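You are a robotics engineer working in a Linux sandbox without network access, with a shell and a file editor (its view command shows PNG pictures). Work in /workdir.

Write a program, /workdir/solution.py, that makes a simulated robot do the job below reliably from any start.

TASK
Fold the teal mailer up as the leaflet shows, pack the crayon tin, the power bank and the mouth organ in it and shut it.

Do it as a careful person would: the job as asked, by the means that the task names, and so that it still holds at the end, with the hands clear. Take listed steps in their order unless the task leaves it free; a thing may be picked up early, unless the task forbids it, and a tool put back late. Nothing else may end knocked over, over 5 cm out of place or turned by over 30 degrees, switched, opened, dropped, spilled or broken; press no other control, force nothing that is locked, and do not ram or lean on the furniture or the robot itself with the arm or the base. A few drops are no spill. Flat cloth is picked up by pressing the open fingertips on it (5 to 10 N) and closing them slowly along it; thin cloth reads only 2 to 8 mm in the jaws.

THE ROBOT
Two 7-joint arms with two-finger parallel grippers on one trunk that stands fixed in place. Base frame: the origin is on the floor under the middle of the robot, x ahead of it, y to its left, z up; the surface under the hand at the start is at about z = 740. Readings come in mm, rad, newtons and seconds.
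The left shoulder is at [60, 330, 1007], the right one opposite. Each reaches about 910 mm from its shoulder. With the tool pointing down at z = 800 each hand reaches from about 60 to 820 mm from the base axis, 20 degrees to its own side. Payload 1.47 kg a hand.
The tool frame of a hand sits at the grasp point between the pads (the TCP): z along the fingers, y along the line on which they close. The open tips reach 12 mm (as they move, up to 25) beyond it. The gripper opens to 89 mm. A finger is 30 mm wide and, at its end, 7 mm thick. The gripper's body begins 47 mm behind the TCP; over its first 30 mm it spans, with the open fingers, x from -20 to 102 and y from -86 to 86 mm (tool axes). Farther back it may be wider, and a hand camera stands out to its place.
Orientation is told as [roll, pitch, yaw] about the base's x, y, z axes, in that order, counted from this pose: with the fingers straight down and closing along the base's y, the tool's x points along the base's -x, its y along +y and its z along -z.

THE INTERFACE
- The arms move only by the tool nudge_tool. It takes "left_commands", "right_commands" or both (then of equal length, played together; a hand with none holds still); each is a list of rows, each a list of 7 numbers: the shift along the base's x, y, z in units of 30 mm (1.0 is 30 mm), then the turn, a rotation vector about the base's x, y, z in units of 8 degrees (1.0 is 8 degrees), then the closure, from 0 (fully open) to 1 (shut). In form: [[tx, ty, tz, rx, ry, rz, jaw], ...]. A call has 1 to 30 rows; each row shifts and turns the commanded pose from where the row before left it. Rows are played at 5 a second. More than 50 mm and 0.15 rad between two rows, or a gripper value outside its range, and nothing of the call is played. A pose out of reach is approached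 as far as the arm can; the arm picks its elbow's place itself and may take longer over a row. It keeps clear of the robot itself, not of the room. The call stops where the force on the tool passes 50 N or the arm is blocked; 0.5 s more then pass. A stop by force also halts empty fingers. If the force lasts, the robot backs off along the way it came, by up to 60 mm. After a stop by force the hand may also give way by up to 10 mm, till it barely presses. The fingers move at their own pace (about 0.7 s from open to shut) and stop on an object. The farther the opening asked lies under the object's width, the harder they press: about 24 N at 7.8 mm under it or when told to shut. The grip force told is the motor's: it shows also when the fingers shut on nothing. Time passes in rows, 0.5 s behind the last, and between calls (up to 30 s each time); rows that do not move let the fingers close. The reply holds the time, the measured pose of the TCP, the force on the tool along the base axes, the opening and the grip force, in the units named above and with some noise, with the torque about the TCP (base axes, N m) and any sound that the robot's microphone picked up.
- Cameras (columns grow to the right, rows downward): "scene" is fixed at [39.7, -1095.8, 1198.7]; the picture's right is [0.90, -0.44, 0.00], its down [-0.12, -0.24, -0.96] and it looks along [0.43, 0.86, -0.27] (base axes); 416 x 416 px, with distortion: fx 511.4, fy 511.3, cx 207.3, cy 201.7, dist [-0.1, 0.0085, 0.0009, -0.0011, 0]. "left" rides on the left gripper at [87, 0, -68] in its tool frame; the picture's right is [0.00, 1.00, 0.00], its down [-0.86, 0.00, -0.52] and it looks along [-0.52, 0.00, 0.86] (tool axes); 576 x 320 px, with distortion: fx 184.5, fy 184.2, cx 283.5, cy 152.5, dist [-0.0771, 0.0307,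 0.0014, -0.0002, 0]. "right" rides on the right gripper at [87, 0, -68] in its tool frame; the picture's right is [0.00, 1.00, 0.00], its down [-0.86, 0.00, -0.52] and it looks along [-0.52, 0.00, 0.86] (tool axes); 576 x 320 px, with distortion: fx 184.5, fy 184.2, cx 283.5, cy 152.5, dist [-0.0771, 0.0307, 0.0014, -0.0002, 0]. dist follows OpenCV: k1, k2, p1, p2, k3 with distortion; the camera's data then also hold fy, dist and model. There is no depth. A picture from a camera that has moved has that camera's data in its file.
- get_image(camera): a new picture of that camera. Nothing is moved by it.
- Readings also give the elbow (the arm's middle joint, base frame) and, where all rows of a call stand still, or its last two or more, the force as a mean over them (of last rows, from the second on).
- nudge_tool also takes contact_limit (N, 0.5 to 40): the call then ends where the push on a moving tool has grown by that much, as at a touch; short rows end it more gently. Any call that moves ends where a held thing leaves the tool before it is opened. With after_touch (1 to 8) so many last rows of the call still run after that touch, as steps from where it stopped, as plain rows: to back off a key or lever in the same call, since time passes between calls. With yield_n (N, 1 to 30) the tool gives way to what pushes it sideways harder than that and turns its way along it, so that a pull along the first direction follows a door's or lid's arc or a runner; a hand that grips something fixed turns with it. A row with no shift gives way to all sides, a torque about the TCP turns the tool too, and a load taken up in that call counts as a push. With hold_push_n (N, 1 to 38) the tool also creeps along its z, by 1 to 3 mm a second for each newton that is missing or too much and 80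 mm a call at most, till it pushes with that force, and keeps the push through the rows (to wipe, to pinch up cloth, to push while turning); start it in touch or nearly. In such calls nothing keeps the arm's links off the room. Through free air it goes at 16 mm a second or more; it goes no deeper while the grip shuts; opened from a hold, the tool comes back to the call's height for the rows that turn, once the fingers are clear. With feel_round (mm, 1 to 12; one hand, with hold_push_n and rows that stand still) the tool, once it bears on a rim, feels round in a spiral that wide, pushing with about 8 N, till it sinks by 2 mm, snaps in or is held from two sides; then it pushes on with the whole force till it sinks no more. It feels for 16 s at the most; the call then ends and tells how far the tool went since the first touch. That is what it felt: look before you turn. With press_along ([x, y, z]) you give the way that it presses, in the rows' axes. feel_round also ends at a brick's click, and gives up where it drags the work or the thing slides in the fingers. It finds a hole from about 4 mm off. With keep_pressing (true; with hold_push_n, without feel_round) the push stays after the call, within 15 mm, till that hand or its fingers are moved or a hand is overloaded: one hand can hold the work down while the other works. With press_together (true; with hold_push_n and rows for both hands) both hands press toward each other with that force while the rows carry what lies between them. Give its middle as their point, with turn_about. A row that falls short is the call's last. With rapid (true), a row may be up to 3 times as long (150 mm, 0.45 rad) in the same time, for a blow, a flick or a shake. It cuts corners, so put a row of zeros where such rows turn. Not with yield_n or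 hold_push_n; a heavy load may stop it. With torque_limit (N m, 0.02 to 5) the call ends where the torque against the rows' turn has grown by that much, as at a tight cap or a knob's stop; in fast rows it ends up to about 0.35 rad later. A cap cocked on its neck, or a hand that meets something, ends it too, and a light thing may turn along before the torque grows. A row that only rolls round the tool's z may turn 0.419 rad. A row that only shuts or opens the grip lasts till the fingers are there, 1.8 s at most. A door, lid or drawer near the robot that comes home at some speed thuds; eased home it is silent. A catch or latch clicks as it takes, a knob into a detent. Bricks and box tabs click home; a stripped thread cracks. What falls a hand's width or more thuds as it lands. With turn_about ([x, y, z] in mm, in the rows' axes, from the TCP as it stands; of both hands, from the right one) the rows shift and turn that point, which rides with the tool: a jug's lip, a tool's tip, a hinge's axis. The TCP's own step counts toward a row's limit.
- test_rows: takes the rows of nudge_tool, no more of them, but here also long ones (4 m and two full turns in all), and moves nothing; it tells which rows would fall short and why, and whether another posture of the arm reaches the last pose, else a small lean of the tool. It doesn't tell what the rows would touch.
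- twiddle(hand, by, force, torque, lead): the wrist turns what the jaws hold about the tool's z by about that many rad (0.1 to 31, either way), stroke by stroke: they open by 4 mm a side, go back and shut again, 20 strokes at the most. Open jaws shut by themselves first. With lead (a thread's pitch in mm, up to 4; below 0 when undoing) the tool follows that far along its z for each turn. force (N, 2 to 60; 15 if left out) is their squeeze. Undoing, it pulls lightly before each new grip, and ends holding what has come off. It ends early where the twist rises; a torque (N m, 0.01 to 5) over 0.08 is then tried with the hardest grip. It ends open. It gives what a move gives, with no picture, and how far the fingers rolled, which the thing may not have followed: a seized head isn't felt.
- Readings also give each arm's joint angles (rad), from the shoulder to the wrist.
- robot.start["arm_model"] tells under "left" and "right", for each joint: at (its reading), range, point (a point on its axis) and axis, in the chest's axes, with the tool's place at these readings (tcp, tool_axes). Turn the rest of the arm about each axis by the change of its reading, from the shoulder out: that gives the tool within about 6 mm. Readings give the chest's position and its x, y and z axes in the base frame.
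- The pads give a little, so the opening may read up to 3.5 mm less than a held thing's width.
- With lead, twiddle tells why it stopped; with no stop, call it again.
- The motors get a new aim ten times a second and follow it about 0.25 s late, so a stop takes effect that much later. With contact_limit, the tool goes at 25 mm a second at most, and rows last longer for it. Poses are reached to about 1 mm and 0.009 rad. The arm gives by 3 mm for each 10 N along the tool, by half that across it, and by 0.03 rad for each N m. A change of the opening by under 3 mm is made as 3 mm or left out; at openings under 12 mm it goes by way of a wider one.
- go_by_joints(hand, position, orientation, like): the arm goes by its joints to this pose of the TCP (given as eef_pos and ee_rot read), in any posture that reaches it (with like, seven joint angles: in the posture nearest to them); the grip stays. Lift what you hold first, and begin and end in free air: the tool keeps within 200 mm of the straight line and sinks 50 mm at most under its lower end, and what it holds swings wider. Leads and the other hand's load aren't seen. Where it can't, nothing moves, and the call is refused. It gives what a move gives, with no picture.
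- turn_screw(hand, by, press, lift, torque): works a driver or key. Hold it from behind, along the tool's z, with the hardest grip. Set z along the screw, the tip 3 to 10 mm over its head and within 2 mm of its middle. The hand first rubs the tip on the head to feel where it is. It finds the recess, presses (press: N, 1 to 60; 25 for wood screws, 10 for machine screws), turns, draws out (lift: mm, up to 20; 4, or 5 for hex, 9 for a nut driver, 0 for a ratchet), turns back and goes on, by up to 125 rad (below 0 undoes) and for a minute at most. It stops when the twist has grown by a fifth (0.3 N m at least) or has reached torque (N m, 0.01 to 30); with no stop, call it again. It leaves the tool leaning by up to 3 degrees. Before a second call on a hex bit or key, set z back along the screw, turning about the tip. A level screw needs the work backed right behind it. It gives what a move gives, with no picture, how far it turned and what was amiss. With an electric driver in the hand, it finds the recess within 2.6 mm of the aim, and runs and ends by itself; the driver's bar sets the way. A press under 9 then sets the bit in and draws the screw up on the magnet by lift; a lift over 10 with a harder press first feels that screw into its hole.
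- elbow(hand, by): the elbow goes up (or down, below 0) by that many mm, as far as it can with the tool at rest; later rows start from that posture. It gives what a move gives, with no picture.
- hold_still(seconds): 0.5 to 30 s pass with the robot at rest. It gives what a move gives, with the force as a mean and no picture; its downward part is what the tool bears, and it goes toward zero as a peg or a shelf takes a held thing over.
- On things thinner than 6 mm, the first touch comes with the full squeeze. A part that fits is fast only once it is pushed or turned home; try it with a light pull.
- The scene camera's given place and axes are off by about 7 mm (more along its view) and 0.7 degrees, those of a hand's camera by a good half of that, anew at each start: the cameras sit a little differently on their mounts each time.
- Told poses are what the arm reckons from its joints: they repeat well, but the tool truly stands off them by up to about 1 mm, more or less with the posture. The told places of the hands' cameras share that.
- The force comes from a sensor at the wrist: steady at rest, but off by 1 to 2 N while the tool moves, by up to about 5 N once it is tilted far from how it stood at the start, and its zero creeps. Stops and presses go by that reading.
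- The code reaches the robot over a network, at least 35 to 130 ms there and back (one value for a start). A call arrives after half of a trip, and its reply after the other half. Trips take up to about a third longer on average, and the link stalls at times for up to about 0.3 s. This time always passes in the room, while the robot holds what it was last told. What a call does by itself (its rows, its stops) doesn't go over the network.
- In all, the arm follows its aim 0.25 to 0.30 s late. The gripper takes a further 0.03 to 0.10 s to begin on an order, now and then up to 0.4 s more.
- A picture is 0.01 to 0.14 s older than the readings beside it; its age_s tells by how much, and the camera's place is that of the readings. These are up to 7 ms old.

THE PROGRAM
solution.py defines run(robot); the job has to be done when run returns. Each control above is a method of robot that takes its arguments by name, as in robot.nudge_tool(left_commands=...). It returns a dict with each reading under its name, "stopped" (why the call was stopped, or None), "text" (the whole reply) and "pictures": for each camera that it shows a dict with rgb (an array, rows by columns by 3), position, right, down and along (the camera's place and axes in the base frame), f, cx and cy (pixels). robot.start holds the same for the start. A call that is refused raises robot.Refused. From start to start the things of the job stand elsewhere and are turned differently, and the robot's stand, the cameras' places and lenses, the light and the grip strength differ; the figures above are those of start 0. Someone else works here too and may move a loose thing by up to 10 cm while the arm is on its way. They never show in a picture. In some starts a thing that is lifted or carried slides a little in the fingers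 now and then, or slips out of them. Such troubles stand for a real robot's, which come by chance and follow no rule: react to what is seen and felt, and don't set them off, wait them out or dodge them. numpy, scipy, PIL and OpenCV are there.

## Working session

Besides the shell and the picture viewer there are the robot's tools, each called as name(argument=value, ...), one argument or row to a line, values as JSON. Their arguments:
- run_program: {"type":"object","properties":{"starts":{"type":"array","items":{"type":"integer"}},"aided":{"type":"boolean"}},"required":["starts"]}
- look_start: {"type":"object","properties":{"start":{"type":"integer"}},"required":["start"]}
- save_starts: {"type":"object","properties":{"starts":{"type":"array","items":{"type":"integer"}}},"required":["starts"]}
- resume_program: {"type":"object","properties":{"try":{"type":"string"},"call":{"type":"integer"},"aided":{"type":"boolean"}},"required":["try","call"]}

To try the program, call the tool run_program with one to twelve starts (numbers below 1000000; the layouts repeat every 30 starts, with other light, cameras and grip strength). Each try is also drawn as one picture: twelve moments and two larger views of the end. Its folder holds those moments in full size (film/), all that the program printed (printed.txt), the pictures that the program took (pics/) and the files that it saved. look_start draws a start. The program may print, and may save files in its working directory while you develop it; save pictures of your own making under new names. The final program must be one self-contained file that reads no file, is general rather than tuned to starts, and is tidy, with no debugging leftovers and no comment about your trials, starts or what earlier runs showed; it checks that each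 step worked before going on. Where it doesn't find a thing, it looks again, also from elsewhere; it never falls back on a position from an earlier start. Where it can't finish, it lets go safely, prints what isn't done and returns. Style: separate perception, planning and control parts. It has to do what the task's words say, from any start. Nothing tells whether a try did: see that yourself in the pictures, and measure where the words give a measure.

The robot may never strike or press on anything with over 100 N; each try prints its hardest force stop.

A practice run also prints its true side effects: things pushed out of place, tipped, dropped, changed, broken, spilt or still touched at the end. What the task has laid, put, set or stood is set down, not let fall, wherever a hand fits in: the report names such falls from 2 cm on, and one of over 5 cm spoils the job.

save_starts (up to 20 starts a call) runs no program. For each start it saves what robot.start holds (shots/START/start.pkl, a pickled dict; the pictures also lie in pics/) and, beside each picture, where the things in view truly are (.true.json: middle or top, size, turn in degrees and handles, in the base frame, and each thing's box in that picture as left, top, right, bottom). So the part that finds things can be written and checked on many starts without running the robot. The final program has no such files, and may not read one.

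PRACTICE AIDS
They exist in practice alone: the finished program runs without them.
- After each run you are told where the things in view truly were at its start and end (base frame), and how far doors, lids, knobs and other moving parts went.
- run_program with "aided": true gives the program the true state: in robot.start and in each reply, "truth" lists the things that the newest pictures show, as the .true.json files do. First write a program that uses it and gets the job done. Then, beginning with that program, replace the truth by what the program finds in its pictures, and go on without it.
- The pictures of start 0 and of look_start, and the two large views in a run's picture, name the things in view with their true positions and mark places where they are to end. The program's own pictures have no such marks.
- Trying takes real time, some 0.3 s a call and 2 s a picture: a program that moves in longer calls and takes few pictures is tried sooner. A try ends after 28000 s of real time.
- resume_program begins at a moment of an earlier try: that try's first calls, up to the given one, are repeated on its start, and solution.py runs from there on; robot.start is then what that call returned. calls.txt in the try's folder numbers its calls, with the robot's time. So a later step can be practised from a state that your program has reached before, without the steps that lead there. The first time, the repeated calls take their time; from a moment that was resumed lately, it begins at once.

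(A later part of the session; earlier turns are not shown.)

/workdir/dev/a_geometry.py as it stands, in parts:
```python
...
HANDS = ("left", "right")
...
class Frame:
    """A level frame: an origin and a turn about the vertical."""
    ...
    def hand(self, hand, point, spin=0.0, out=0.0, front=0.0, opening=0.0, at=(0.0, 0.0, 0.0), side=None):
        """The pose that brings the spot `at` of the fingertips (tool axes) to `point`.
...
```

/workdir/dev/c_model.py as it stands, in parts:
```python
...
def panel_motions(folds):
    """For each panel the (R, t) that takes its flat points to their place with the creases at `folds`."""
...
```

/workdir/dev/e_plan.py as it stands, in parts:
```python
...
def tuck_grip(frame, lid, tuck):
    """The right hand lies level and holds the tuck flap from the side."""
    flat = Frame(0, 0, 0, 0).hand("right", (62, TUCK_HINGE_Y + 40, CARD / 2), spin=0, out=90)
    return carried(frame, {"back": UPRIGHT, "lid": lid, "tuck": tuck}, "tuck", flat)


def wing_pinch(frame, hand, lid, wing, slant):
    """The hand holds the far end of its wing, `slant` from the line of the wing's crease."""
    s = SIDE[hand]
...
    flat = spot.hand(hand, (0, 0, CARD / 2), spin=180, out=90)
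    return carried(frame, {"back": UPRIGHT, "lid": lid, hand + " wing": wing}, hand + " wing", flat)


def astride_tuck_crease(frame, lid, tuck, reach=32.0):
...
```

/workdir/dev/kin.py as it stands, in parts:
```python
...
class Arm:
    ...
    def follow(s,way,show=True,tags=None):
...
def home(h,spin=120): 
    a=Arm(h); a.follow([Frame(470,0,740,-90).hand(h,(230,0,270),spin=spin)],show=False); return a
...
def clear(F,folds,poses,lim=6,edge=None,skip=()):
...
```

```bash
cd /workdir && ls dev && cat dev/a_geometry.py dev/b_control.py dev/c_model.py
```

```text
a_geometry.py
b_control.py
c_model.py
dbg.py
e_plan.py
kin.py
last.py
old
ops.py
vis.py
x1.py
x2.py
x3.py
x4.py
"""Fold the teal mailer, pack it and shut it.

Lengths are in mm and angles in degrees. The mailer's frame has its origin on the table under the middle
of the mailer's floor, X to the mailer's right, Y toward its lid and Z up.
"""
from collections import namedtuple

import cv2
import numpy as np
from scipy.optimize import least_squares
from scipy.spatial.transform import Rotation

# ======================================================================================== geometry

HANDS = ("left", "right")
SIDE = {"left": -1, "right": 1}
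OTHER = {"left": "right", "right": "left"}
TOOL_DOWN = np.diag([-1.0, 1.0, -1.0])
FULL_OPENING = 88.7
FINGER_HALF_WIDTH = 15.7

Pose = namedtuple("Pose", "p R opening")


class Unfinished(Exception):
    """A step of the job could not be done."""


def sin(angle):
    return np.sin(np.radians(angle))


def cos(angle):
    return np.cos(np.radians(angle))


def wrap(angle, period=360.0):
    return (angle + period / 2) % period - period / 2


def turn(axis, angle):
    """Rotation matrix about the axis 'x', 'y' or 'z'."""
    return Rotation.from_euler(axis, angle, degrees=True).as_matrix()


def tip_length(opening):
    """How far the fingertips reach beyond the TCP."""
    return np.sqrt(55.0 ** 2 - (opening / 2 - 9.0) ** 2) - 29.8


class Frame:
    """A level frame: an origin and a turn about the vertical."""

    def __init__(self, x, y, z, yaw):
        self.origin = np.array([x, y, z], float)
        self.yaw = float(yaw)
        self.R = turn("z", yaw)

    def to_base(self, points):
        return np.asarray(points, float) @ self.R.T + self.origin

    def to_local(self, points):
        return (np.asarray(points, float) - self.origin) @ self.R

    def hand(self, hand, point, spin=0.0, out=0.0, front=0.0, opening=0.0, at=(0.0, 0.0, 0.0), side=None):
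        """The pose that brings the spot `at` of the fingertips (tool axes) to `point`.

        All is given as for the right hand and mirrored for the left. With no angles the fingers point down
        and close along X, the camera toward the front; `spin` turns the camera inward, `out` then leans
        the hand to its own side and `front` to the front.
        """
        s = side or SIDE[hand]
        R = self.R @ turn("x", front) @ turn("y", s * out) @ turn("z", 90 - s * spin) @ TOOL_DOWN
        spot = np.array([at[0], s * at[1], at[2] + tip_length(opening)])
        return Pose(self.to_base([s * point[0], point[1], point[2]]) - R @ spot, R, opening)


def split_attitude(hand, R):
    """An attitude as its lean (a rotation vector) and its turn about the vertical, within the wrist's range."""
    axis = np.cross([0.0, 0.0, -1.0], R[:, 2])
    size = np.linalg.norm(axis)
    lean = axis / size * np.arctan2(size, -R[2, 2]) if size > 1e-9 else np.zeros(3)
    level = Rotation.from_rotvec(-lean).as_matrix() @ R @ TOOL_DOWN
    middle = -SIDE[hand] * (140.0 + 0.9 * max(0.0, SIDE[hand] * np.degrees(lean[0])))
    return lean, middle + wrap(np.degrees(np.arctan2(level[1, 0], level[0, 0])) - middle)


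def join_attitude(lean, twist):
    return Rotation.from_rotvec(lean).as_matrix() @ turn("z", twist) @ TOOL_DOWN


def raised(pose, by):
    return pose._replace(p=pose.p + [0.0, 0.0, by])


# ========================================================================================= control

class Arms:
    """Moves the two hands along lists of poses."""

    ROW_SHIFT, ROW_TURN, ROWS_PER_CALL, ROWS_PER_SECOND = 30.0, 8.0, 30, 5.0
    SIDE_STIFFNESS, PRESS_STIFFNESS = 1.8, 1.7

    def __init__(self, robot):
        self.robot = robot
        self.reading = robot.start
        self.asked = {hand: min(robot.start[hand + "_opening"], FULL_OPENING) for hand in HANDS}
        self.slack = {hand: np.zeros(3) for hand in HANDS}

    def pose(self, hand):
        R = Rotation.from_euler("xyz", self.reading[hand + "_ee_rot"]).as_matrix() @ TOOL_DOWN
        return Pose(np.array(self.reading[hand + "_eef_pos"], float), R, self.asked[hand])

    def tip(self, hand):
        pose = self.pose(hand)
        return pose.p + pose.R[:, 2] * tip_length(self.opening(hand))

    def force(self, hand):
        return np.array(self.reading[hand + "_ft_force"], float)

    def opening(self, hand):
        return self.reading[hand + "_opening"]

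    def _row(self, shift, twist, opening):
        jaw = np.clip(1 - opening / FULL_OPENING, 0, 1)
        return [float(v) for v in (*(shift / self.ROW_SHIFT), *(np.degrees(twist) / self.ROW_TURN), jaw)]

    def _rows(self, ways, speed):
        """Rows for all hands, which pass their n-th poses together. None in a way is a short halt."""
        here = {hand: self.pose(hand)._replace(p=self.pose(hand).p + self.slack[hand]) for hand in ways}
        rows = {hand: [] for hand in ways}
        for i in range(max(len(way) for way in ways.values())):
            goals = {hand: way[i] if i < len(way) and way[i] else here[hand] for hand, way in ways.items()}
            legs, count = {}, 1.0
            for hand, goal in goals.items():
                lean0, twist0 = split_attitude(hand, here[hand].R)
                lean1, twist1 = split_attitude(hand, goal.R)
                legs[hand] = lean0, twist0, lean1 - lean0, twist1 - twist0
                angle = np.hypot(np.degrees(np.linalg.norm(lean1 - lean0)), twist1 - twist0)
                length = np.linalg.norm(goal.p - here[hand].p)
                count = max(count, length * self.ROWS_PER_SECOND / speed, angle / 7.5)
            count = int(np.ceil(count - 1e-6))
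            for hand, goal in goals.items():
                lean, twist, more_lean, more_twist = legs[hand]
                last = here[hand].R
                for k in range(1, count + 1):
                    R = join_attitude(lean + more_lean * k / count, twist + more_twist * k / count)
                    step = Rotation.from_matrix(R @ last.T).as_rotvec()
                    rows[hand].append(self._row((goal.p - here[hand].p) / count, step, goal.opening))
                    last = R
            here = goals
        for hand, way in ways.items():
            self.asked[hand] = here[hand].opening
            if any(way):
                self.slack[hand] = np.zeros(3)
        return rows

    def move(self, ways, speed=200.0, **options):
        """Plays the ways ({hand: poses}); tells whether they were played to their end."""
        rows = self._rows(ways, speed)
        for i in range(0, len(next(iter(rows.values()))), self.ROWS_PER_CALL):
            commands = {hand + "_commands": r[i:i + self.ROWS_PER_CALL] for hand, r in rows.items()}
            self.reading = self.robot.nudge_tool(**commands, **options)
            if self.reading["stopped"]:
                return False
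        return True

    def set_opening(self, hand, opening):
        self.move({hand: [self.pose(hand)._replace(opening=opening)]})

    def hold_down(self, hand, force):
        """Presses straight down, with no push to the side, and keeps pressing until this hand moves again."""
        still = self._row(np.zeros(3), np.zeros(3), self.asked[hand])
        shift = np.zeros(3)
        for attempt in range(4):
            rows = [self._row(shift, np.zeros(3), self.asked[hand])] + [still] * (2 if attempt else 4)
            self.reading = self.robot.nudge_tool(**{hand + "_commands": rows}, hold_push_n=force,
                                                 keep_pressing=True, press_along=[0, 0, -1])
            self.slack[hand] = self.slack[hand] + shift
            shift = self.force(hand) * [1, 1, 0] / self.SIDE_STIFFNESS
            if np.linalg.norm(self.force(hand)[:2]) < 2.0:
                break
        self.slack[hand][2] = -self.force(hand)[2] / self.PRESS_STIFFNESS

    def wait(self, seconds):
        self.reading = self.robot.hold_still(seconds=seconds)

    def picture(self, camera):
        reply = self.robot.get_image(camera=camera)
        self.reading = {**self.reading, **reply}
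        return reply["pictures"][camera]


# ================================================================================ the mailer's model

CARD = 3.0
WALL_HINGE_Y = 56.5
EAR_HINGE_X = 89.9
SIDE_HINGE_X = 93.2
WING_HINGE_X = 82.0
WALL = 65.1
LID = 109.6
TUCK = 58.3
LID_HINGE_Y = 121.6
TUCK_HINGE_Y = 231.2
UPRIGHT = 90.0

Panel = namedtuple("Panel", "parent hinge outward outline")


def _panels():
    """The blank's panels in its flat state: parent, a point of the crease, the way out from it, the outline."""
    def both_sides(half):
        return half + [(-x, y) for x, y in reversed(half)]

    panels = {
        "floor": Panel(None, (0, 0), (0, 0), both_sides([(93.2, -56.5), (93.2, 56.5)])),
        "front": Panel("floor", (0, -56.5), (0, -1),
                       both_sides([(89.9, -56.5), (89.9, -120.5), (11, -120.5), (8, -113.5), (3, -110.5)])),
        "back": Panel("floor", (0, 56.5), (0, 1), both_sides([(89.9, 56.5), (89.9, 121.6)])),
        "lid": Panel("back", (0, 121.6), (0, 1), both_sides([(82, 121.6), (82, 231.2)])),
        "tuck": Panel("lid", (0, 231.2), (0, 1),
                      both_sides([(78, 231.2), (78, 267), (75, 278), (68, 286), (57, 289.5)])),
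    }
    ear = [(89.9, 58.5), (141, 60), (141, 103), (118, 116), (89.9, 118)]
    wing = [(82, 124), (100, 130), (117, 143), (130, 157), (138, 171), (138, 207), (82, 224)]
    for name, s in SIDE.items():
        def add(part, parent, x, outline):
            panels[f"{name} {part}"] = Panel(parent, (s * x, 0), (s, 0), [(s * u, v) for u, v in outline])
        add("front ear", "front", 89.9, [(u, -v) for u, v in ear])
        add("back ear", "back", 89.9, ear)
        add("wing", "lid", 82.0, wing)
        add("outer", "floor", 93.2, [(93.2, -55.5), (158.3, -55.5), (158.3, 55.5), (93.2, 55.5)])
        add("top", f"{name} outer", 158.3, [(158.3, -55), (165.1, -55), (165.1, 55), (158.3, 55)])
        add("inner", f"{name} top", 165.1, [(165.1, -53.5), (227, -50.5), (227, 50.5), (165.1, 53.5)])
    return panels


PANELS = _panels()


def panel_motions(folds):
    """For each panel the (R, t) that takes its flat points to their place with the creases at `folds`."""
    motions = {}
    for name, panel in PANELS.items():
        if panel.parent is None:
            motions[name] = np.eye(3), np.zeros(3)
            continue
        axis = np.array([panel.outward[1], -panel.outward[0], 0.0])
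        own = Rotation.from_rotvec(axis * np.radians(folds.get(name, 0.0))).as_matrix()
        hinge = np.array([*panel.hinge, CARD / 2])
        R, t = motions[panel.parent]
        motions[name] = R @ own, R @ (hinge - own @ hinge) + t
    return motions
```

```bash
cd /workdir && cat dev/e_plan.py dev/ops.py dev/x4.py dev/dbg.py; cat /tmp/k5.py; cat mk lg
```

```text
# ======================================================================================== planning

TURN_PIVOT = np.array([0.0, 55.0, 0.0])
CAMERA_EDGE = (FINGER_HALF_WIDTH, 0.0, 0.0)
FAR_EDGE = (-FINGER_HALF_WIDTH, 0.0, 0.0)
WING_GRIP = 60.0
ROLL_OPENING = 36.0


def sweep(start, end, step=10.0):
    return np.linspace(start, end, max(1, int(np.ceil(abs(end - start) / step))) + 1)


def backed_off(pose, by):
    return pose._replace(p=pose.p - pose.R[:, 2] * by)


def wing_grip(frame, hand, lid_hinge, lid_slope, opening=0.0, out=84.0):
    """A hand that lies nearly level with a wing between its fingers; lid_hinge is (Y, Z)."""
    point = (WING_HINGE_X + 10, lid_hinge[0] + WING_GRIP * cos(lid_slope), lid_hinge[1] + WING_GRIP * sin(lid_slope))
    pose = frame.hand(hand, point, spin=180, out=out, front=lid_slope)
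    return pose._replace(opening=opening)


def lid_hinge_at(back):
    return WALL_HINGE_Y + WALL * cos(back), CARD / 2 + WALL * sin(back)


def back_wall_way(frame, backs, lid_slopes):
    return [wing_grip(frame, "right", lid_hinge_at(back), slope) for back, slope in zip(backs, lid_slopes)]


def front_wall_way(frame, angles):
    """The shut right hand lifts the front wall from below and folds it over."""
    way = []
    for a in angles:
        point = (62, -WALL_HINGE_Y - 52 * cos(a) - CARD / 2 * sin(a), CARD / 2 * (1 - cos(a)) + 52 * sin(a))
        way.append(frame.hand("right", point, spin=0, front=np.interp(a, [40, 110], [33, 5]), at=FAR_EDGE))
    return way


def front_ear_way(frame, hand, angles):
    """The upright hand turns with the ear and pushes it round with the flat side of its fingers."""
    return [frame.hand(hand, (EAR_HINGE_X + 35 * cos(a) + CARD / 2 * sin(a),
                              -WALL_HINGE_Y - 1 + 35 * sin(a) - CARD / 2 * cos(a), 7),
                       spin=180 - a, at=CAMERA_EDGE) for a in angles]


def behind_back_ear(frame, hand, x, y):
    return frame.hand(hand, (x, y, 22), spin=180, out=58)


def back_ear_way(frame, hand, angles):
    """The hand reaches in from the side, under the wing, and sweeps the ear round with its tip."""
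    way = []
    for a in angles:
        radius = np.interp(a, [90, 120], [32, 42])
        off = FINGER_HALF_WIDTH * abs(cos(a)) + CARD / 2
        point = (EAR_HINGE_X + radius * cos(a) + off * sin(a), WALL_HINGE_Y + 1 - radius * sin(a) + off * cos(a), 16)
        way.append(frame.hand(hand, point, spin=180, out=50, at=(0, -5, 0)))
    return way


def floor_hold(frame, hand):
    """The shut hand on its own side of the floor, leaning away from the other hand."""
    return frame.hand(hand, (56, 3, CARD), spin=270, out=15, at=CAMERA_EDGE)


def flap_point(outer, top, y, reach):
    """A point on the underside of the right inner wall, `reach` from its crease."""
    R, t = panel_motions({"right outer": outer, "right top": top})["right inner"]
    return R @ [PANELS["right inner"].hinge[0] + reach, y, 0.0] + t


def flap_lift_way(frame, hand, angles):
    """The pad of the open hand's outer finger lifts the strip of the side flap that overhangs the table."""
    return [frame.hand(hand, flap_point(min(a, 90), max(a - 90, 0), -50, np.interp(a, [-12, 20], [55, 48])),
                       spin=180, out=28, front=-10, opening=FULL_OPENING, at=(0, FULL_OPENING / 2, 0))
            for a in angles]


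def flap_roll_way(frame, hand):
    """The inner finger rolls the raised side flap over until its inner wall lies level."""
    stations = [(30, 10, 40, 25, -5), (50, 20, 40, 25, -5), (70, 25, 40, 25, 0), (90, 25, 38, 25, 0),
                (90, 45, 34, 22, 3), (90, 65, 31, 15, 6), (90, 80, 29, 8, 8), (90, 90, 29, 3, 10)]
    return [frame.hand(hand, flap_point(outer, top, -8, reach), spin=180, out=out, front=front,
                       opening=ROLL_OPENING, at=(0, -ROLL_OPENING / 2 - 4, 0))
            for outer, top, reach, out, front in stations]


def straddle(frame, hand, height, opening, gap):
    """The hand astride the side wall, its outer pad `gap` from the outer wall."""
    return frame.hand(hand, (SIDE_HINGE_X + CARD / 2 + gap, -8, height), spin=180, front=10, opening=opening,
                      at=(0, opening / 2, 0))


def carried(frame, folds, panel, flat_pose):
    """Where a hand that holds a panel in the flat blank comes to when the creases are at `folds`."""
    R, t = panel_motions(folds)[panel]
    return Pose(frame.to_base(R @ flat_pose.p + t), frame.R @ R @ flat_pose.R, flat_pose.opening)


def tuck_grip(frame, lid, tuck):
    """The right hand lies level and holds the tuck flap from the side."""
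    flat = Frame(0, 0, 0, 0).hand("right", (62, TUCK_HINGE_Y + 40, CARD / 2), spin=0, out=90)
    return carried(frame, {"back": UPRIGHT, "lid": lid, "tuck": tuck}, "tuck", flat)


def wing_pinch(frame, hand, lid, wing, slant):
    """The hand holds the far end of its wing, `slant` from the line of the wing's crease."""
    s = SIDE[hand]
    spot = Frame(s * (WING_HINGE_X + 36), LID_HINGE_Y + 62, 0, s * (90 - slant))
    flat = spot.hand(hand, (0, 0, CARD / 2), spin=180, out=90)
    return carried(frame, {"back": UPRIGHT, "lid": lid, hand + " wing": wing}, hand + " wing", flat)


def astride_tuck_crease(frame, lid, tuck, reach=32.0):
    """One fingertip of the left hand on the lid and one on the tuck flap."""
    motions = panel_motions({"back": UPRIGHT, "lid": lid, "tuck": tuck})
    rear, front = (motions[name][0] @ [20, TUCK_HINGE_Y + d, 0] + motions[name][1]
                   for name, d in (("lid", -reach), ("tuck", reach)))
    across = rear - front
    return frame.hand("left", (rear + front) / 2, spin=270, front=np.degrees(np.arctan2(across[2], across[1])),
                      opening=np.linalg.norm(across))

def arc(a0,a1,step=12):
    return np.linspace(a0,a1,max(2,int(np.ceil(abs(a1-a0)/step))+1))
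HOME=lambda h: Frame(430,0,740,-90).hand(h,(230,0,270),spin=30)
def travel(a,goals,z=None):
    """up, across, down"""
    ways={}
    for h,g in goals.items():
        p=a.pose(h); top=740+(z or 0)
        ways[h]=[p._replace(p=np.array([*p.p[:2],max(p.p[2],top)])),g._replace(p=np.array([*g.p[:2],max(g.p[2],top)])),g]
    return a.move(ways)
def hold(a,h,pose,force=25):
    a.move({h:[raised(pose,25),raised(pose,6)]},speed=150); a.move({h:[raised(pose,-1)]},speed=30); a.hold_down(h,force)
def lift(a,h,by=30):
    a.move({h:[raised(a.pose(h),by)]})

def turn_stroke(a,F,hand,spot,by):
    c=F.to_base(TURN_PIVOT); q=F.to_base([*spot,0])-c
    def tipat(h,p,z): return Frame(p[0],p[1],740,-90).hand(h,(0,0,z),spin=30)
    pin=OTHER[hand]
    travel(a,{pin:tipat(pin,c,30),hand:tipat(hand,c+q,30)},100)
    a.move({pin:[tipat(pin,c,8),tipat(pin,c,0.5)],hand:[tipat(hand,c+q,8),tipat(hand,c+q,0.3)]},speed=40)
    a.move({pin:[None],hand:[tipat(hand,c+turn('z',t)@q,0.3) for t in arc(0,by,3)[1:]]},speed=55)
    a.move({h:[raised(a.pose(h),40)] for h in HANDS})

def pull(a,F,G):
    Y=52+FINGER_HALF_WIDTH
    travel(a,{h:F.hand(h,(200,Y+10,30),spin=180) for h in HANDS},100)
    a.move({h:[F.hand(h,(200,Y+10,8),spin=180),F.hand(h,(200,Y+10,0.3),spin=180)] for h in HANDS},speed=40)
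    a.move({h:[G.hand(h,(200,Y,0.3),spin=180),None] for h in HANDS},speed=40)
    a.move({h:[G.hand(h,(200,Y+5,0.5),spin=180),G.hand(h,(200,Y+5,60),spin=180)] for h in HANDS})

def fold_back(a,F,edge):
    seesaw=lambda z:F.hand('left',(50,edge-22,z),at=FAR_EDGE,spin=0)
    tilt=16; L=WALL_HINGE_Y+WALL-edge
    grip=wing_grip(F,'right',(edge+L*cos(tilt),L*sin(tilt)),tilt,60)
    out=backed_off(grip,75)
    a.move({'left':[raised(seesaw(12),40),seesaw(12)],'right':[raised(out,60),out]})
    a.move({'left':[seesaw(-9.5),None]},speed=15)
    a.move({'left':[None],'right':[grip]},speed=100)
    a.move({'left':[None],'right':[grip._replace(opening=0)]})
    holder=lambda z:F.hand('left',(55,-42,z),spin=10,front=20,at=CAMERA_EDGE)
    a.move({'left':[seesaw(40),holder(45),holder(22)]},speed=150)
    a.move({'left':[holder(2)],'right':back_wall_way(F,[34],[30])},speed=20)
    a.hold_down('left',28)
    slope=lambda b:np.interp(b,[34,60,85,110,156],[30,52,68,74,82])
    for b0,b1 in((34,90),(90,135),(135,146),(146,151),(151,156)):
        bs=sweep(b0,b1,6)[1:]; a.move({'right':back_wall_way(F,bs,slope(bs))+[None]},speed=40)
    snap(a,'scene'); a.wait(20)
    bs=sweep(156,92,6); way=back_wall_way(F,bs,np.interp(bs,[92,156],[56,82]))
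    a.move({'right':way+[None]},speed=60)
    a.set_opening('right',30)
    a.move({'right':[backed_off(a.pose('right'),80)]})
    lift(a,'left')

def fold_front(a,F):
    base=F.hand('left',(58,20,3))
    way=front_wall_way(F,[-12]); start=way[0]._replace(p=way[0].p+F.R@[0,-22,0])
    a.move({'left':[raised(base,40)],'right':[F.hand('right',(230,0,150),spin=120),F.hand('right',(120,-120,100),spin=20,front=10),raised(start,50)]})
    hold(a,'left',base,30)
    a.move({'right':[start,None]+way},speed=100)
    for a0,a1 in((-12,135),(135,148),(148,153)):
        a.move({'right':front_wall_way(F,sweep(a0,a1))+[None]},speed=50)
    snap(a,'scene'); a.wait(20)
    way=front_wall_way(F,sweep(153,68)); a.move({'right':way+[raised(way[-1],60)]},speed=80)
    lift(a,'left',90)

def fold_ears(a,F,h):
    o=OTHER[h]; base=floor_hold(F,o); way=front_ear_way(F,h,[-42])
    travel(a,{o:raised(base,80),h:raised(way[0],80)},130)
    hold(a,o,base,25)
    a.move({h:way+[None]})
    a.move({h:front_ear_way(F,h,sweep(-42,151,7)[1:])+[None]},speed=60)
    a.wait(10)
    way=front_ear_way(F,h,sweep(151,70,7)); a.move({h:way+[raised(way[-1],70)]},speed=100)
    B=lambda x,y:behind_back_ear(F,h,x,y)
    a.move({h:[F.hand(h,(200,-10,90),spin=150,out=20),raised(B(185,118),20),B(170,118),B(124,118),None]})
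    a.move({h:[B(126,70)]+back_ear_way(F,h,sweep(45,90,12))+[None]},speed=50)
    a.move({h:back_ear_way(F,h,sweep(90,160,12)[1:])+[None]},speed=50)
    snap(a,'scene'); a.wait(10)
    way=back_ear_way(F,h,sweep(160,70,12)); a.move({h:way+[backed_off(way[-1],80)]},speed=100)
    lift(a,o,90)

def lift_side(a,F,h):
    o=OTHER[h]; base=floor_hold(F,o); way=flap_lift_way(F,h,[-12]); out=way[0]._replace(p=way[0].p+F.R@[SIDE[h]*22,0,0])
    travel(a,{o:raised(base,80),h:raised(out,60)},150)
    hold(a,o,base,25)
    a.move({h:[out,None]+way},speed=80)
    a.move({h:flap_lift_way(F,h,sweep(-12,20)[1:])+[None]},speed=60)
    a.move({h:flap_lift_way(F,h,sweep(20,128)[1:])+[None]},speed=70)
    a.wait(3)
    way=flap_lift_way(F,h,sweep(128,40)[1:]); p=way[-1]
    a.move({h:way+[p._replace(p=p.p+F.R@[SIDE[h]*110,0,0])]},speed=120)
def roll_side(a,F,h):
    way=flap_roll_way(F,h)
    a.move({h:[way[0]._replace(p=way[0].p+F.R@[SIDE[h]*25,0,10])]+way[:1]},speed=100)
    a.move({h:way[1:]+[None]},speed=50)
    a.move({h:[straddle(F,h,60,36,2.3),straddle(F,h,22,36,2.3),None]},speed=25)
    for o in(24,13): a.move({h:[straddle(F,h,22,o,0.5),None,None]},speed=30); log(a.reading['text'][:0])
    a.move({h:[straddle(F,h,22,13,0.5),None,None]},speed=30)
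    a.move({h:[straddle(F,h,22,10,0)._replace(opening=8),None,None]},speed=30); log([k for k in a.reading])
    a.move({h:[a.pose(h)._replace(opening=40),None,None]}); a.move({h:[raised(a.pose(h),70)]},speed=60)
def press_top(a,F,h):
    P=F.hand(h,(87,-2,70),spin=180,front=5)
    a.move({h:[raised(P,25),None,None,raised(P,6)]},speed=100)
    for z in(-1,-4,-7): a.move({h:[raised(P,z),None]},speed=20)
    a.move({h:[raised(P,40)]},speed=60)
def push_back(a,F,G):
    Y=-58-FINGER_HALF_WIDTH
    P=lambda F,h,dy,z:F.hand(h,(70,Y+dy,z),spin=180,out=15)
    travel(a,{h:P(F,h,-14,100) for h in HANDS},110)
    a.move({h:[P(F,h,-14,7)] for h in HANDS},speed=120)
    a.move({h:[P(G,h,0,7),None] for h in HANDS},speed=50)
    a.move({h:[P(G,h,-14,7),P(G,h,-14,110)] for h in HANDS})
def pack(a,F,name,level,spin):
    t=truth(a)[name]; c=t['centre']; L,W,H=t['size']; h='left' if c[1]>0 else 'right'; s=SIDE[h]
    sp=(s*(-90-(t['yaw']+90))+20)%180-20
    G=Frame(c[0],c[1],740,-90); g=G.hand(h,(0,0,3),spin=sp,opening=W)
    travel(a,{h:raised(g,60)._replace(opening=W+28),OTHER[h]:HOME(OTHER[h])},200)
    a.move({h:[g._replace(opening=W+28),None]},speed=100); a.set_opening(h,W-8)
    a.move({h:[raised(g,150)._replace(opening=W-8),None,None,None]},speed=150); log(name,a.reading[h+'_mean force'],a.reading[h+'_finger_force'])
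    P=F.hand(h,(0,6,3+level+3),spin=spin,opening=W)._replace(opening=W-8)
    a.move({h:[raised(P,150-level),raised(P,10),None]},speed=150)
    a.move({h:[raised(P,-1),None]},speed=20)
    a.set_opening(h,W+10); a.move({h:[raised(P,120)._replace(opening=W+10)]},speed=150)
    t=truth(a)[name]; log(I(F.to_local(t['centre'])),t['yaw'],t['tilt'])
def wings(a,F,lid):
    W=lambda h,*k:wing_pinch(F,h,*k)
    travel(a,{h:backed_off(W(h,lid,0,50),75)._replace(opening=45) for h in HANDS},230)
    a.move({h:[W(h,lid,0,50)._replace(opening=45),None] for h in HANDS},speed=100)
    a.move({h:[W(h,lid,0,50)] for h in HANDS})
    a.move({h:[W(h,lid+(-15-lid)*w/93,w,50) for w in sweep(0,93,7)[1:]]+[None] for h in HANDS},speed=60)
    for h in HANDS:
        a.set_opening(h,16); a.move({h:[W(h,-15,93,k)._replace(opening=16) for k in sweep(50,6,7)]+[None]}); a.set_opening(h,0)
    a.move({h:[W(h,l,93,6) for l in sweep(-15,47,5)[1:]]+[None] for h in HANDS},speed=50)
def tuck(a,F):
    W=lambda h,*k:wing_pinch(F,h,*k)
    a.move({'left':[None],'right':[W('right',47,93,6)._replace(opening=16)]})
    g=tuck_grip(F,46,0); b=backed_off(W('right',47,93,6),45)._replace(opening=16)
    a.move({'left':[None],'right':[b]},speed=100)
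    a.move({'left':[None],'right':[b._replace(p=b.p+F.R@[70,0,10]),backed_off(g,70)._replace(opening=45)]})
    a.move({'left':[None],'right':[g._replace(opening=45),None]},speed=100)
    a.move({'left':[None],'right':[g]})
    snap(a,'scene')
    a.move({'right':[None],'left':[W('left',47,93,6)._replace(opening=16)]})
    b=backed_off(W('left',47,93,6),45)._replace(opening=16)
    a.move({'right':[None],'left':[b,b._replace(p=b.p+F.R@[-80,0,20])]},speed=100)
    a.move({'right':[tuck_grip(F,46+10*t/88,t) for t in sweep(0,88,7)[1:]]+[None]},speed=60)
    snap(a,'scene')
def close(a,F):
    V=lambda l,t:astride_tuck_crease(F,l,t)
    v=V(56,88)
    a.move({'right':[None],'left':[F.hand('left',(150,-20,230),spin=200,opening=60),backed_off(v,50)._replace(opening=60)]})
    a.move({'right':[None],'left':[v,None]},speed=60)
    a.move({'left':[None],'right':[a.pose('right')._replace(opening=14)]})
    a.move({'left':[None],'right':[backed_off(a.pose('right'),70)]},speed=100)
    for k in((57,100),(58,112),(64,112),(71,104)):
        a.move({'left':[V(*k),None,None]},speed=30); snap(a,'right')
    v=V(71,104)
    a.move({'left':[v._replace(opening=60)]}); a.move({'left':[backed_off(a.pose('left'),40)]}); look(a)
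    P=lambda z:F.hand('left',(10,-25,z),spin=270)
    a.move({'left':[P(160),None,None,P(125)]})
    for z in(95,80,70,66,63): a.move({'left':[P(z),None]},speed=30)
    a.wait(10); a.move({'left':[P(140)]},speed=50); look(a); a.wait(10); look(a)
def run(robot):
    a=Arms(Counted(robot,191)); F=look(a)
    wings(a,F,-43); tuck(a,F); close(a,F)

import pickle,sys
LOG=open('log.txt','w')
def log(*a): print(*a,file=LOG,flush=True)
SHORT={'left':'L','right':'R','front':'f','back':'b','wall':'W','ear':'E','outer':'o','inner':'i','top':'t','lid':'Lid','wing':'Wg','tuck':'Tk','flap':''}
DBG={'F':None,'last':{},'calls':0,'known':{}}
def truth(a):
    for t in a.reading.get('truth',[]): DBG['known'][t['name'].replace('teal mailer ','')]=t
    return DBG['known']
def angs(a,all=False):
    now={''.join(SHORT.get(w,w) for w in k.split()).replace('LidWg','Wg'):t['now'] for k,t in sorted(truth(a).items()) if 'now' in t}
    ch={k:v for k,v in now.items() if abs(v-(0 if all else DBG['last'].get(k,0)))>1.5}
    DBG['last'].update(ch)
    return ' '.join('%s=%.0f'%kv for kv in ch.items())
def true_frame(a):
    t=truth(a)['teal mailer']; DBG['F']=Frame(t['centre'][0],t['centre'][1],740,t['yaw']); return DBG['F']
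def I(v): return ','.join('%.0f'%(x+1e-9) for x in v).replace('-0,','0,')
def st(a,tag,hs=HANDS,j=False):
    F=DBG['F'] or Frame(0,0,740,0)
    o=['#%d %.0fs'%(DBG['calls'],a.reading['clock']),tag]
    for h in hs:
        o.append(f"{h[0]}({I(F.to_local(a.tip(h)))})")
        f=F.R.T@a.force(h)
        if np.linalg.norm(f)>1.8: o.append(f"F({I(f)})")
        if a.opening(h)>1: o.append('o%.0f'%a.opening(h))
        J=np.degrees(a.reading[h+'_joint angles'])
        if j or J[5]<5 or abs(J[6])>170: o.append('J'+I(J))
    m=truth(a).get('teal mailer')
    if m:
        s='M(%s)y%.0f t%.0f'%(I(F.to_local(m['centre'])),wrap(m['yaw']-F.yaw),m['tilt'])
        if s!=DBG.get('M'): o.append(s)
        DBG['M']=s
    o.append(angs(a))
    if a.reading['stopped']: o.append('STOP '+a.reading['stopped'][:70])
    for line in a.reading.get('text','').split('\n'):
        if 'heard' in line or 'sound' in line or 'click' in line: o.append('SOUND '+line[:90])
    log(*o)
def _wrap(name):
    f=getattr(Arms,name)
    def g(self,*args,**kw):
        r=f(self,*args,**kw); fr=sys._getframe(1)
        hs=list(args[0]) if name=='move' else [args[0]] if name=='hold_down' else []
        st(self,'%s:%s'%(fr.f_code.co_name[:10],name[:4] if name!='move' else fr.f_lineno),hs); return r
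    setattr(Arms,name,g)
for _n in('move','hold_down','wait'): _wrap(_n)
class Counted:
    def __init__(s,r,n=0): s.r=r; s.start=r.start; s.Refused=r.Refused; DBG['calls']=n
    def __getattr__(s,k):
        f=getattr(s.r,k)
        def g(**kw): DBG['calls']+=1; return f(**kw)
        return g
def snap(a,cam,name=None):
    p=a.picture(cam)
    if name: pickle.dump((p,a.reading.get('truth')),open(name+'.pkl','wb'))
    return p
def look(a):
    snap(a,'scene');F=true_frame(a); log('#%d LOOK'%DBG['calls'],I(F.origin),F.yaw,angs(a,True)); return F
exec(open('/workdir/dev/kin.py').read())
f={'back':90,'front':90,**{s+' '+e:90 for s in HANDS for e in('front ear','back ear','outer','top','inner')},'left wing':90,'right wing':90}
F=Frame(480,0,740,-90)
S_=[(56,88),(58,112),(71,104)]; way=[astride_tuck_crease(F,*s) for s in S_]
home('left',200).follow(way+[F.hand('left',(10,-25,70),spin=270)])
print(clear(F,{**f,'lid':56,'tuck':88},{'left':way[0],'right':tuck_grip(F,56,88)}))
print(clear(F,{**f,'lid':46},{'left':wing_pinch(F,'left',47,93,6),'right':tuck_grip(F,46,0)}))
#!/bin/bash
# mk exp.py : library + debug helpers + experiment
cd /workdir; cat dev/[a-f]_*.py dev/dbg.py "$@" > solution.py && python3 -m py_compile solution.py
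#!/bin/bash
cat $(ls -d /workdir/runs/* | tail -${1:-1} | head -1)/log.txt
```

```bash
cd /workdir && sed -i 's/return frame.hand("left", (rear + front) \/ 2, spin=270/return frame.hand("left", (rear + front) \/ 2, spin=90/' dev/e_plan.py && cat dev/kin.py && cat > /tmp/k5.py <<'E'
exec(open('/workdir/dev/kin.py').read())
f={'back':90,'front':90,**{s+' '+e:90 for s in HANDS for e in('front ear','back ear','outer','top','inner')},'left wing':90,'right wing':90}
F=Frame(480,0,740,-90)
S_=[(52,88),(58,112),(71,104)]; way=[astride_tuck_crease(F,*s) for s in S_]
home('left',60).follow(way+[F.hand('left',(10,-25,70),spin=90)])
print(clear(F,{**f,'lid':52,'tuck':88},{'left':way[0],'right':tuck_grip(F,52,88)}))
print(clear(F,{**f,'lid':46},{'left':wing_pinch(F,'left',47,93,6),'right':tuck_grip(F,46,0)}))
for l,t in((46,0),(52,88),(56,88),(58,112),(71,104),(80,100)):
    R,tt=panel_motions({'back':90,'lid':l,'tuck':t})['tuck']; print(l,t,(R@[0,231.2,0]+tt).round(),(R@[0,289.5,0]+tt).round())
E
python3 /tmp/k5.py
```

```text
import pickle,numpy as np
from scipy.spatial.transform import Rotation as Rot
exec(''.join(open('/workdir/dev/'+f).read() for f in('a_geometry.py','b_control.py','c_model.py','e_plan.py')))
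S=pickle.load(open('/workdir/shots/14/start.pkl','rb'))
CH=np.array([0,0,1007.])
def rod(a,t):
    K=np.array([[0,-a[2],a[1]],[a[2],0,-a[0]],[-a[1],a[0],0]]); return np.eye(3)+np.sin(t)*K+(1-np.cos(t))*K@K
class Arm:
    def __init__(s,h):
        m=S['arm_model'][h]; s.h=h; s.at=np.array(m['at']); s.P=np.array(m['point'])+CH; s.A=np.array(m['axis']); s.A/=np.linalg.norm(s.A,axis=1)[:,None]
        s.t=np.array(m['tcp'])+CH; s.T=np.array(m['tool_axes']).T; s.rng=np.array(m['range']); s.q=s.at.copy()
    def fk(s,q):
        R=np.eye(3); o=np.zeros(3); P=[];A=[]
        for i in range(7):
            p=R@s.P[i]+o; a=R@s.A[i]; P.append(p);A.append(a)
            D=rod(a,q[i]-s.at[i]); R=D@R; o=D@(o-p)+p
        return R@s.t+o,R@s.T,np.array(P),np.array(A)
    def step(s,pose,it=6):
        q=s.q
        for k in range(it):
            p,R,P,A=s.fk(q)
            J=np.vstack([np.cross(A,p-P).T/300,A.T]); e=np.r_[(pose.p-p)/300,Rot.from_matrix(pose.R@R.T).as_rotvec()]
            Ji=J.T@np.linalg.inv(J@J.T+1e-4*np.eye(6))
            g=np.zeros(7); g[:3]=np.cross(A[:3],P[3]-P[:3])[:,2]/300
            dq=Ji@e+(np.eye(7)-Ji@J)@g*(0.3 if k<it-2 else 0)
            dq*=min(1,0.3/max(abs(dq).max(),1e-9)); q=q+dq
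        s.q=q; p,R,P,A=s.fk(q); s.wrist=P[4]; s.elbow=P[3]; return np.linalg.norm(p-pose.p)
    def follow(s,way,show=True,tags=None):
        for n,g in enumerate(way):
            if g is None: continue
            p,R,_,_=s.fk(s.q); l0,t0=split_attitude(s.h,R); l1,t1=split_attitude(s.h,g.R)
            N=int(max(np.linalg.norm(g.p-p)/25,np.linalg.norm(l1-l0)/0.08,abs(t1-t0)/6))+1
            Q=[]
            for k in range(1,N+1):
                e=s.step(Pose(p+(g.p-p)*k/N,join_attitude(l0+(l1-l0)*k/N,t0+(t1-t0)*k/N),0)); Q.append(s.q)
            Q=np.degrees(Q); lim=np.degrees(s.rng); m=min((Q-lim[:,0]).min(),(lim[:,1]-Q).min())
            if show: print(s.h[0],(tags[n] if tags else n),np.round(Q[-1]).astype(int).tolist(),'margin %.0f minJ6 %.0f err %.0f'%(m,Q[:,5].min(),e),'wrist',np.round(s.wrist).astype(int).tolist())
def home(h,spin=120): 
    a=Arm(h); a.follow([Frame(470,0,740,-90).hand(h,(230,0,270),spin=spin)],show=False); return a
# ---- collision model
def sd_box(P,c,h):
    d=np.abs(P-c)-h; return np.linalg.norm(np.maximum(d,0),axis=1)+np.minimum(d.max(1),0)
def sd_seg(P,a,b,r):
    a=np.array(a,float);b=np.array(b,float); t=np.clip((P-a)@(b-a)/((b-a)@(b-a)),0,1); return np.linalg.norm(P-a-t[:,None]*(b-a),axis=1)-r
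def sd_cyl(P,r,z0,z1):
    d=np.stack([np.hypot(P[:,0],P[:,1])-r,np.abs(P[:,2]-(z0+z1)/2)-abs(z1-z0)/2],1); return np.linalg.norm(np.maximum(d,0),axis=1)+np.minimum(d.max(1),0)
def hand_sd(pose,P):
    L=(P-pose.p)@pose.R; e=tip_length(pose.opening); w=pose.opening/2
    d=e-L[:,2]; y=np.abs(L[:,1]); t=np.interp(d,[0,12,60,75],[5,14,40,44])
    f=np.stack([np.abs(L[:,0])-15.7,w-y,(y-w-t)*0.85,-d,L[:,2]*-1-50],1)
    fin=np.linalg.norm(np.maximum(f,0),axis=1)+np.minimum(f.max(1),0)
    return {'finger':fin,'housing':np.minimum(sd_box(L,[0,0,-70],np.array([23,50,23])),sd_cyl(L,37,-150,-80)),
      'block':sd_box(L,[-44,0,-98],np.array([11,20,20])),'cam':np.minimum(sd_seg(L,[94,-2,-80],[94,2,-80],17),sd_seg(L,[94,0,-80],[37,0,-135],7)),'wrist':sd_cyl(L,46,-260,-150)}
def panel_pts():
    out={}
    for n,p in PANELS.items():
        o=np.array(p.outline,float); pts=[]
        for a,b in zip(o,np.roll(o,-1,0)):
            k=int(np.linalg.norm(b-a)/2.5)+1; pts+=list(a+(b-a)*np.arange(k)[:,None]/k)
        g=np.stack(np.meshgrid(np.arange(o[:,0].min(),o[:,0].max(),4),np.arange(o[:,1].min(),o[:,1].max(),4)),-1).reshape(-1,2)
        pts+=[q for q in g if cv2.pointPolygonTest(o.astype(np.float32),(float(q[0]),float(q[1])),False)>0]
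        pts=np.array(pts); out[n]=np.c_[pts,np.full(len(pts),1.5)]
    return out
PP=panel_pts()
_g=np.stack(np.meshgrid(np.arange(-25,115,5.),np.arange(-95,96,5.),np.arange(-260,26,5.),indexing='ij'),-1).reshape(-1,3); _g=np.r_[_g,_g[_g[:,0]<10]-[35,0,0]]
_cache={}
def hand_pts(pose):
    k=round(pose.opening)
    if k not in _cache:
        d=np.min(list(hand_sd(Pose(np.zeros(3),np.eye(3),k),_g).values()),0); _cache[k]=_g[(d<0.5)&(d>-5)]
    return _cache[k]@pose.R.T+pose.p
def clear(F,folds,poses,lim=6,edge=None,skip=()):
    M=panel_motions(folds); o=[]
    for h,pose in poses.items():
        for n,(R,t) in M.items():
            for part,d in hand_sd(pose,F.to_base(PP[n]@R.T+t)).items():
                if d.min()-1.5<lim and (h[0]+':'+part+'/'+n) not in skip and n not in skip: o.append('%s:%s/%s %.0f'%(h[0],part,n,d.min()-1.5))
        P=hand_pts(pose); m=(P[:,0]>(edge or 0))|(P[:,0]<150)
        if m.any() and P[m,2].min()-740<lim: o.append('%s/table %.0f'%(h[0],P[m,2].min()-740))
    if len(poses)==2:
        d=min(v.min() for v in hand_sd(poses['left'],hand_pts(poses['right'])).values())
        if d<30: o.append('HANDS %.0f'%d)
    return '; '.join(o)
l 0 [38, 9, 2, 123, -6, 43, -46] margin 55 minJ6 43 err 0 wrist [370, 73, 1116]
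l 1 [44, 5, -2, 136, -38, 26, -16] margin 45 minJ6 26 err 0 wrist [325, 93, 1080]
l 2 [48, 6, -5, 138, -66, 23, 12] margin 43 minJ6 23 err 0 wrist [312, 94, 1058]
l 3 [34, 17, 5, 118, -2, 45, -49] margin 43 minJ6 23 err 0 wrist [397, 59, 1081]
l:finger/lid 1; l:finger/tuck -0; r:finger/tuck -2; r:finger/right wing -3
l:finger/left wing -4; l:finger/left top 2; l:finger/left inner 2; r:finger/tuck -2
46 0 [  0. -21. 144.] [  0. -63. 184.]
52 88 [  0. -31. 135.] [  0. -68.  90.]
56 88 [  0. -36. 129.] [  0. -70.  82.]
58 112 [  0. -38. 125.] [  0. -48.  68.]
71 104 [  0. -49. 102.] [  0. -54.  44.]
80 100 [  0. -53.  86.] [  0. -53.  27.]
```

```bash
cd /workdir && python3 - <<'E'
s=open('dev/ops.py').read()
s=s.replace("tuck_grip(F,46+10*t/88,t)","tuck_grip(F,46+6*t/88,t)").replace("v=V(56,88)","v=V(52,88)")
s=s.replace("F.hand('left',(150,-20,230),spin=200,opening=60)","F.hand('left',(150,-20,230),spin=120,opening=60)")
s=s.replace("for k in((57,100),(58,112)","for k in((55,100),(58,112)").replace("P=lambda z:F.hand('left',(10,-25,z),spin=270)","P=lambda z:F.hand('left',(10,-25,z),spin=90)")
open('dev/ops.py','w').write(s)
E
./mk dev/ops.py dev/x4.py
```

```text
(no output)
```

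resume_program(
  try="028",
  call=191,
  aided=true,
)

```text
refused: try: one of 017_start14, 018_start14, 019_start14, 020_start14, 021_start14, 022_start14, 023_start14, 024_start14, 025_start14, 026_start14, 027_start14, 028_start14
```

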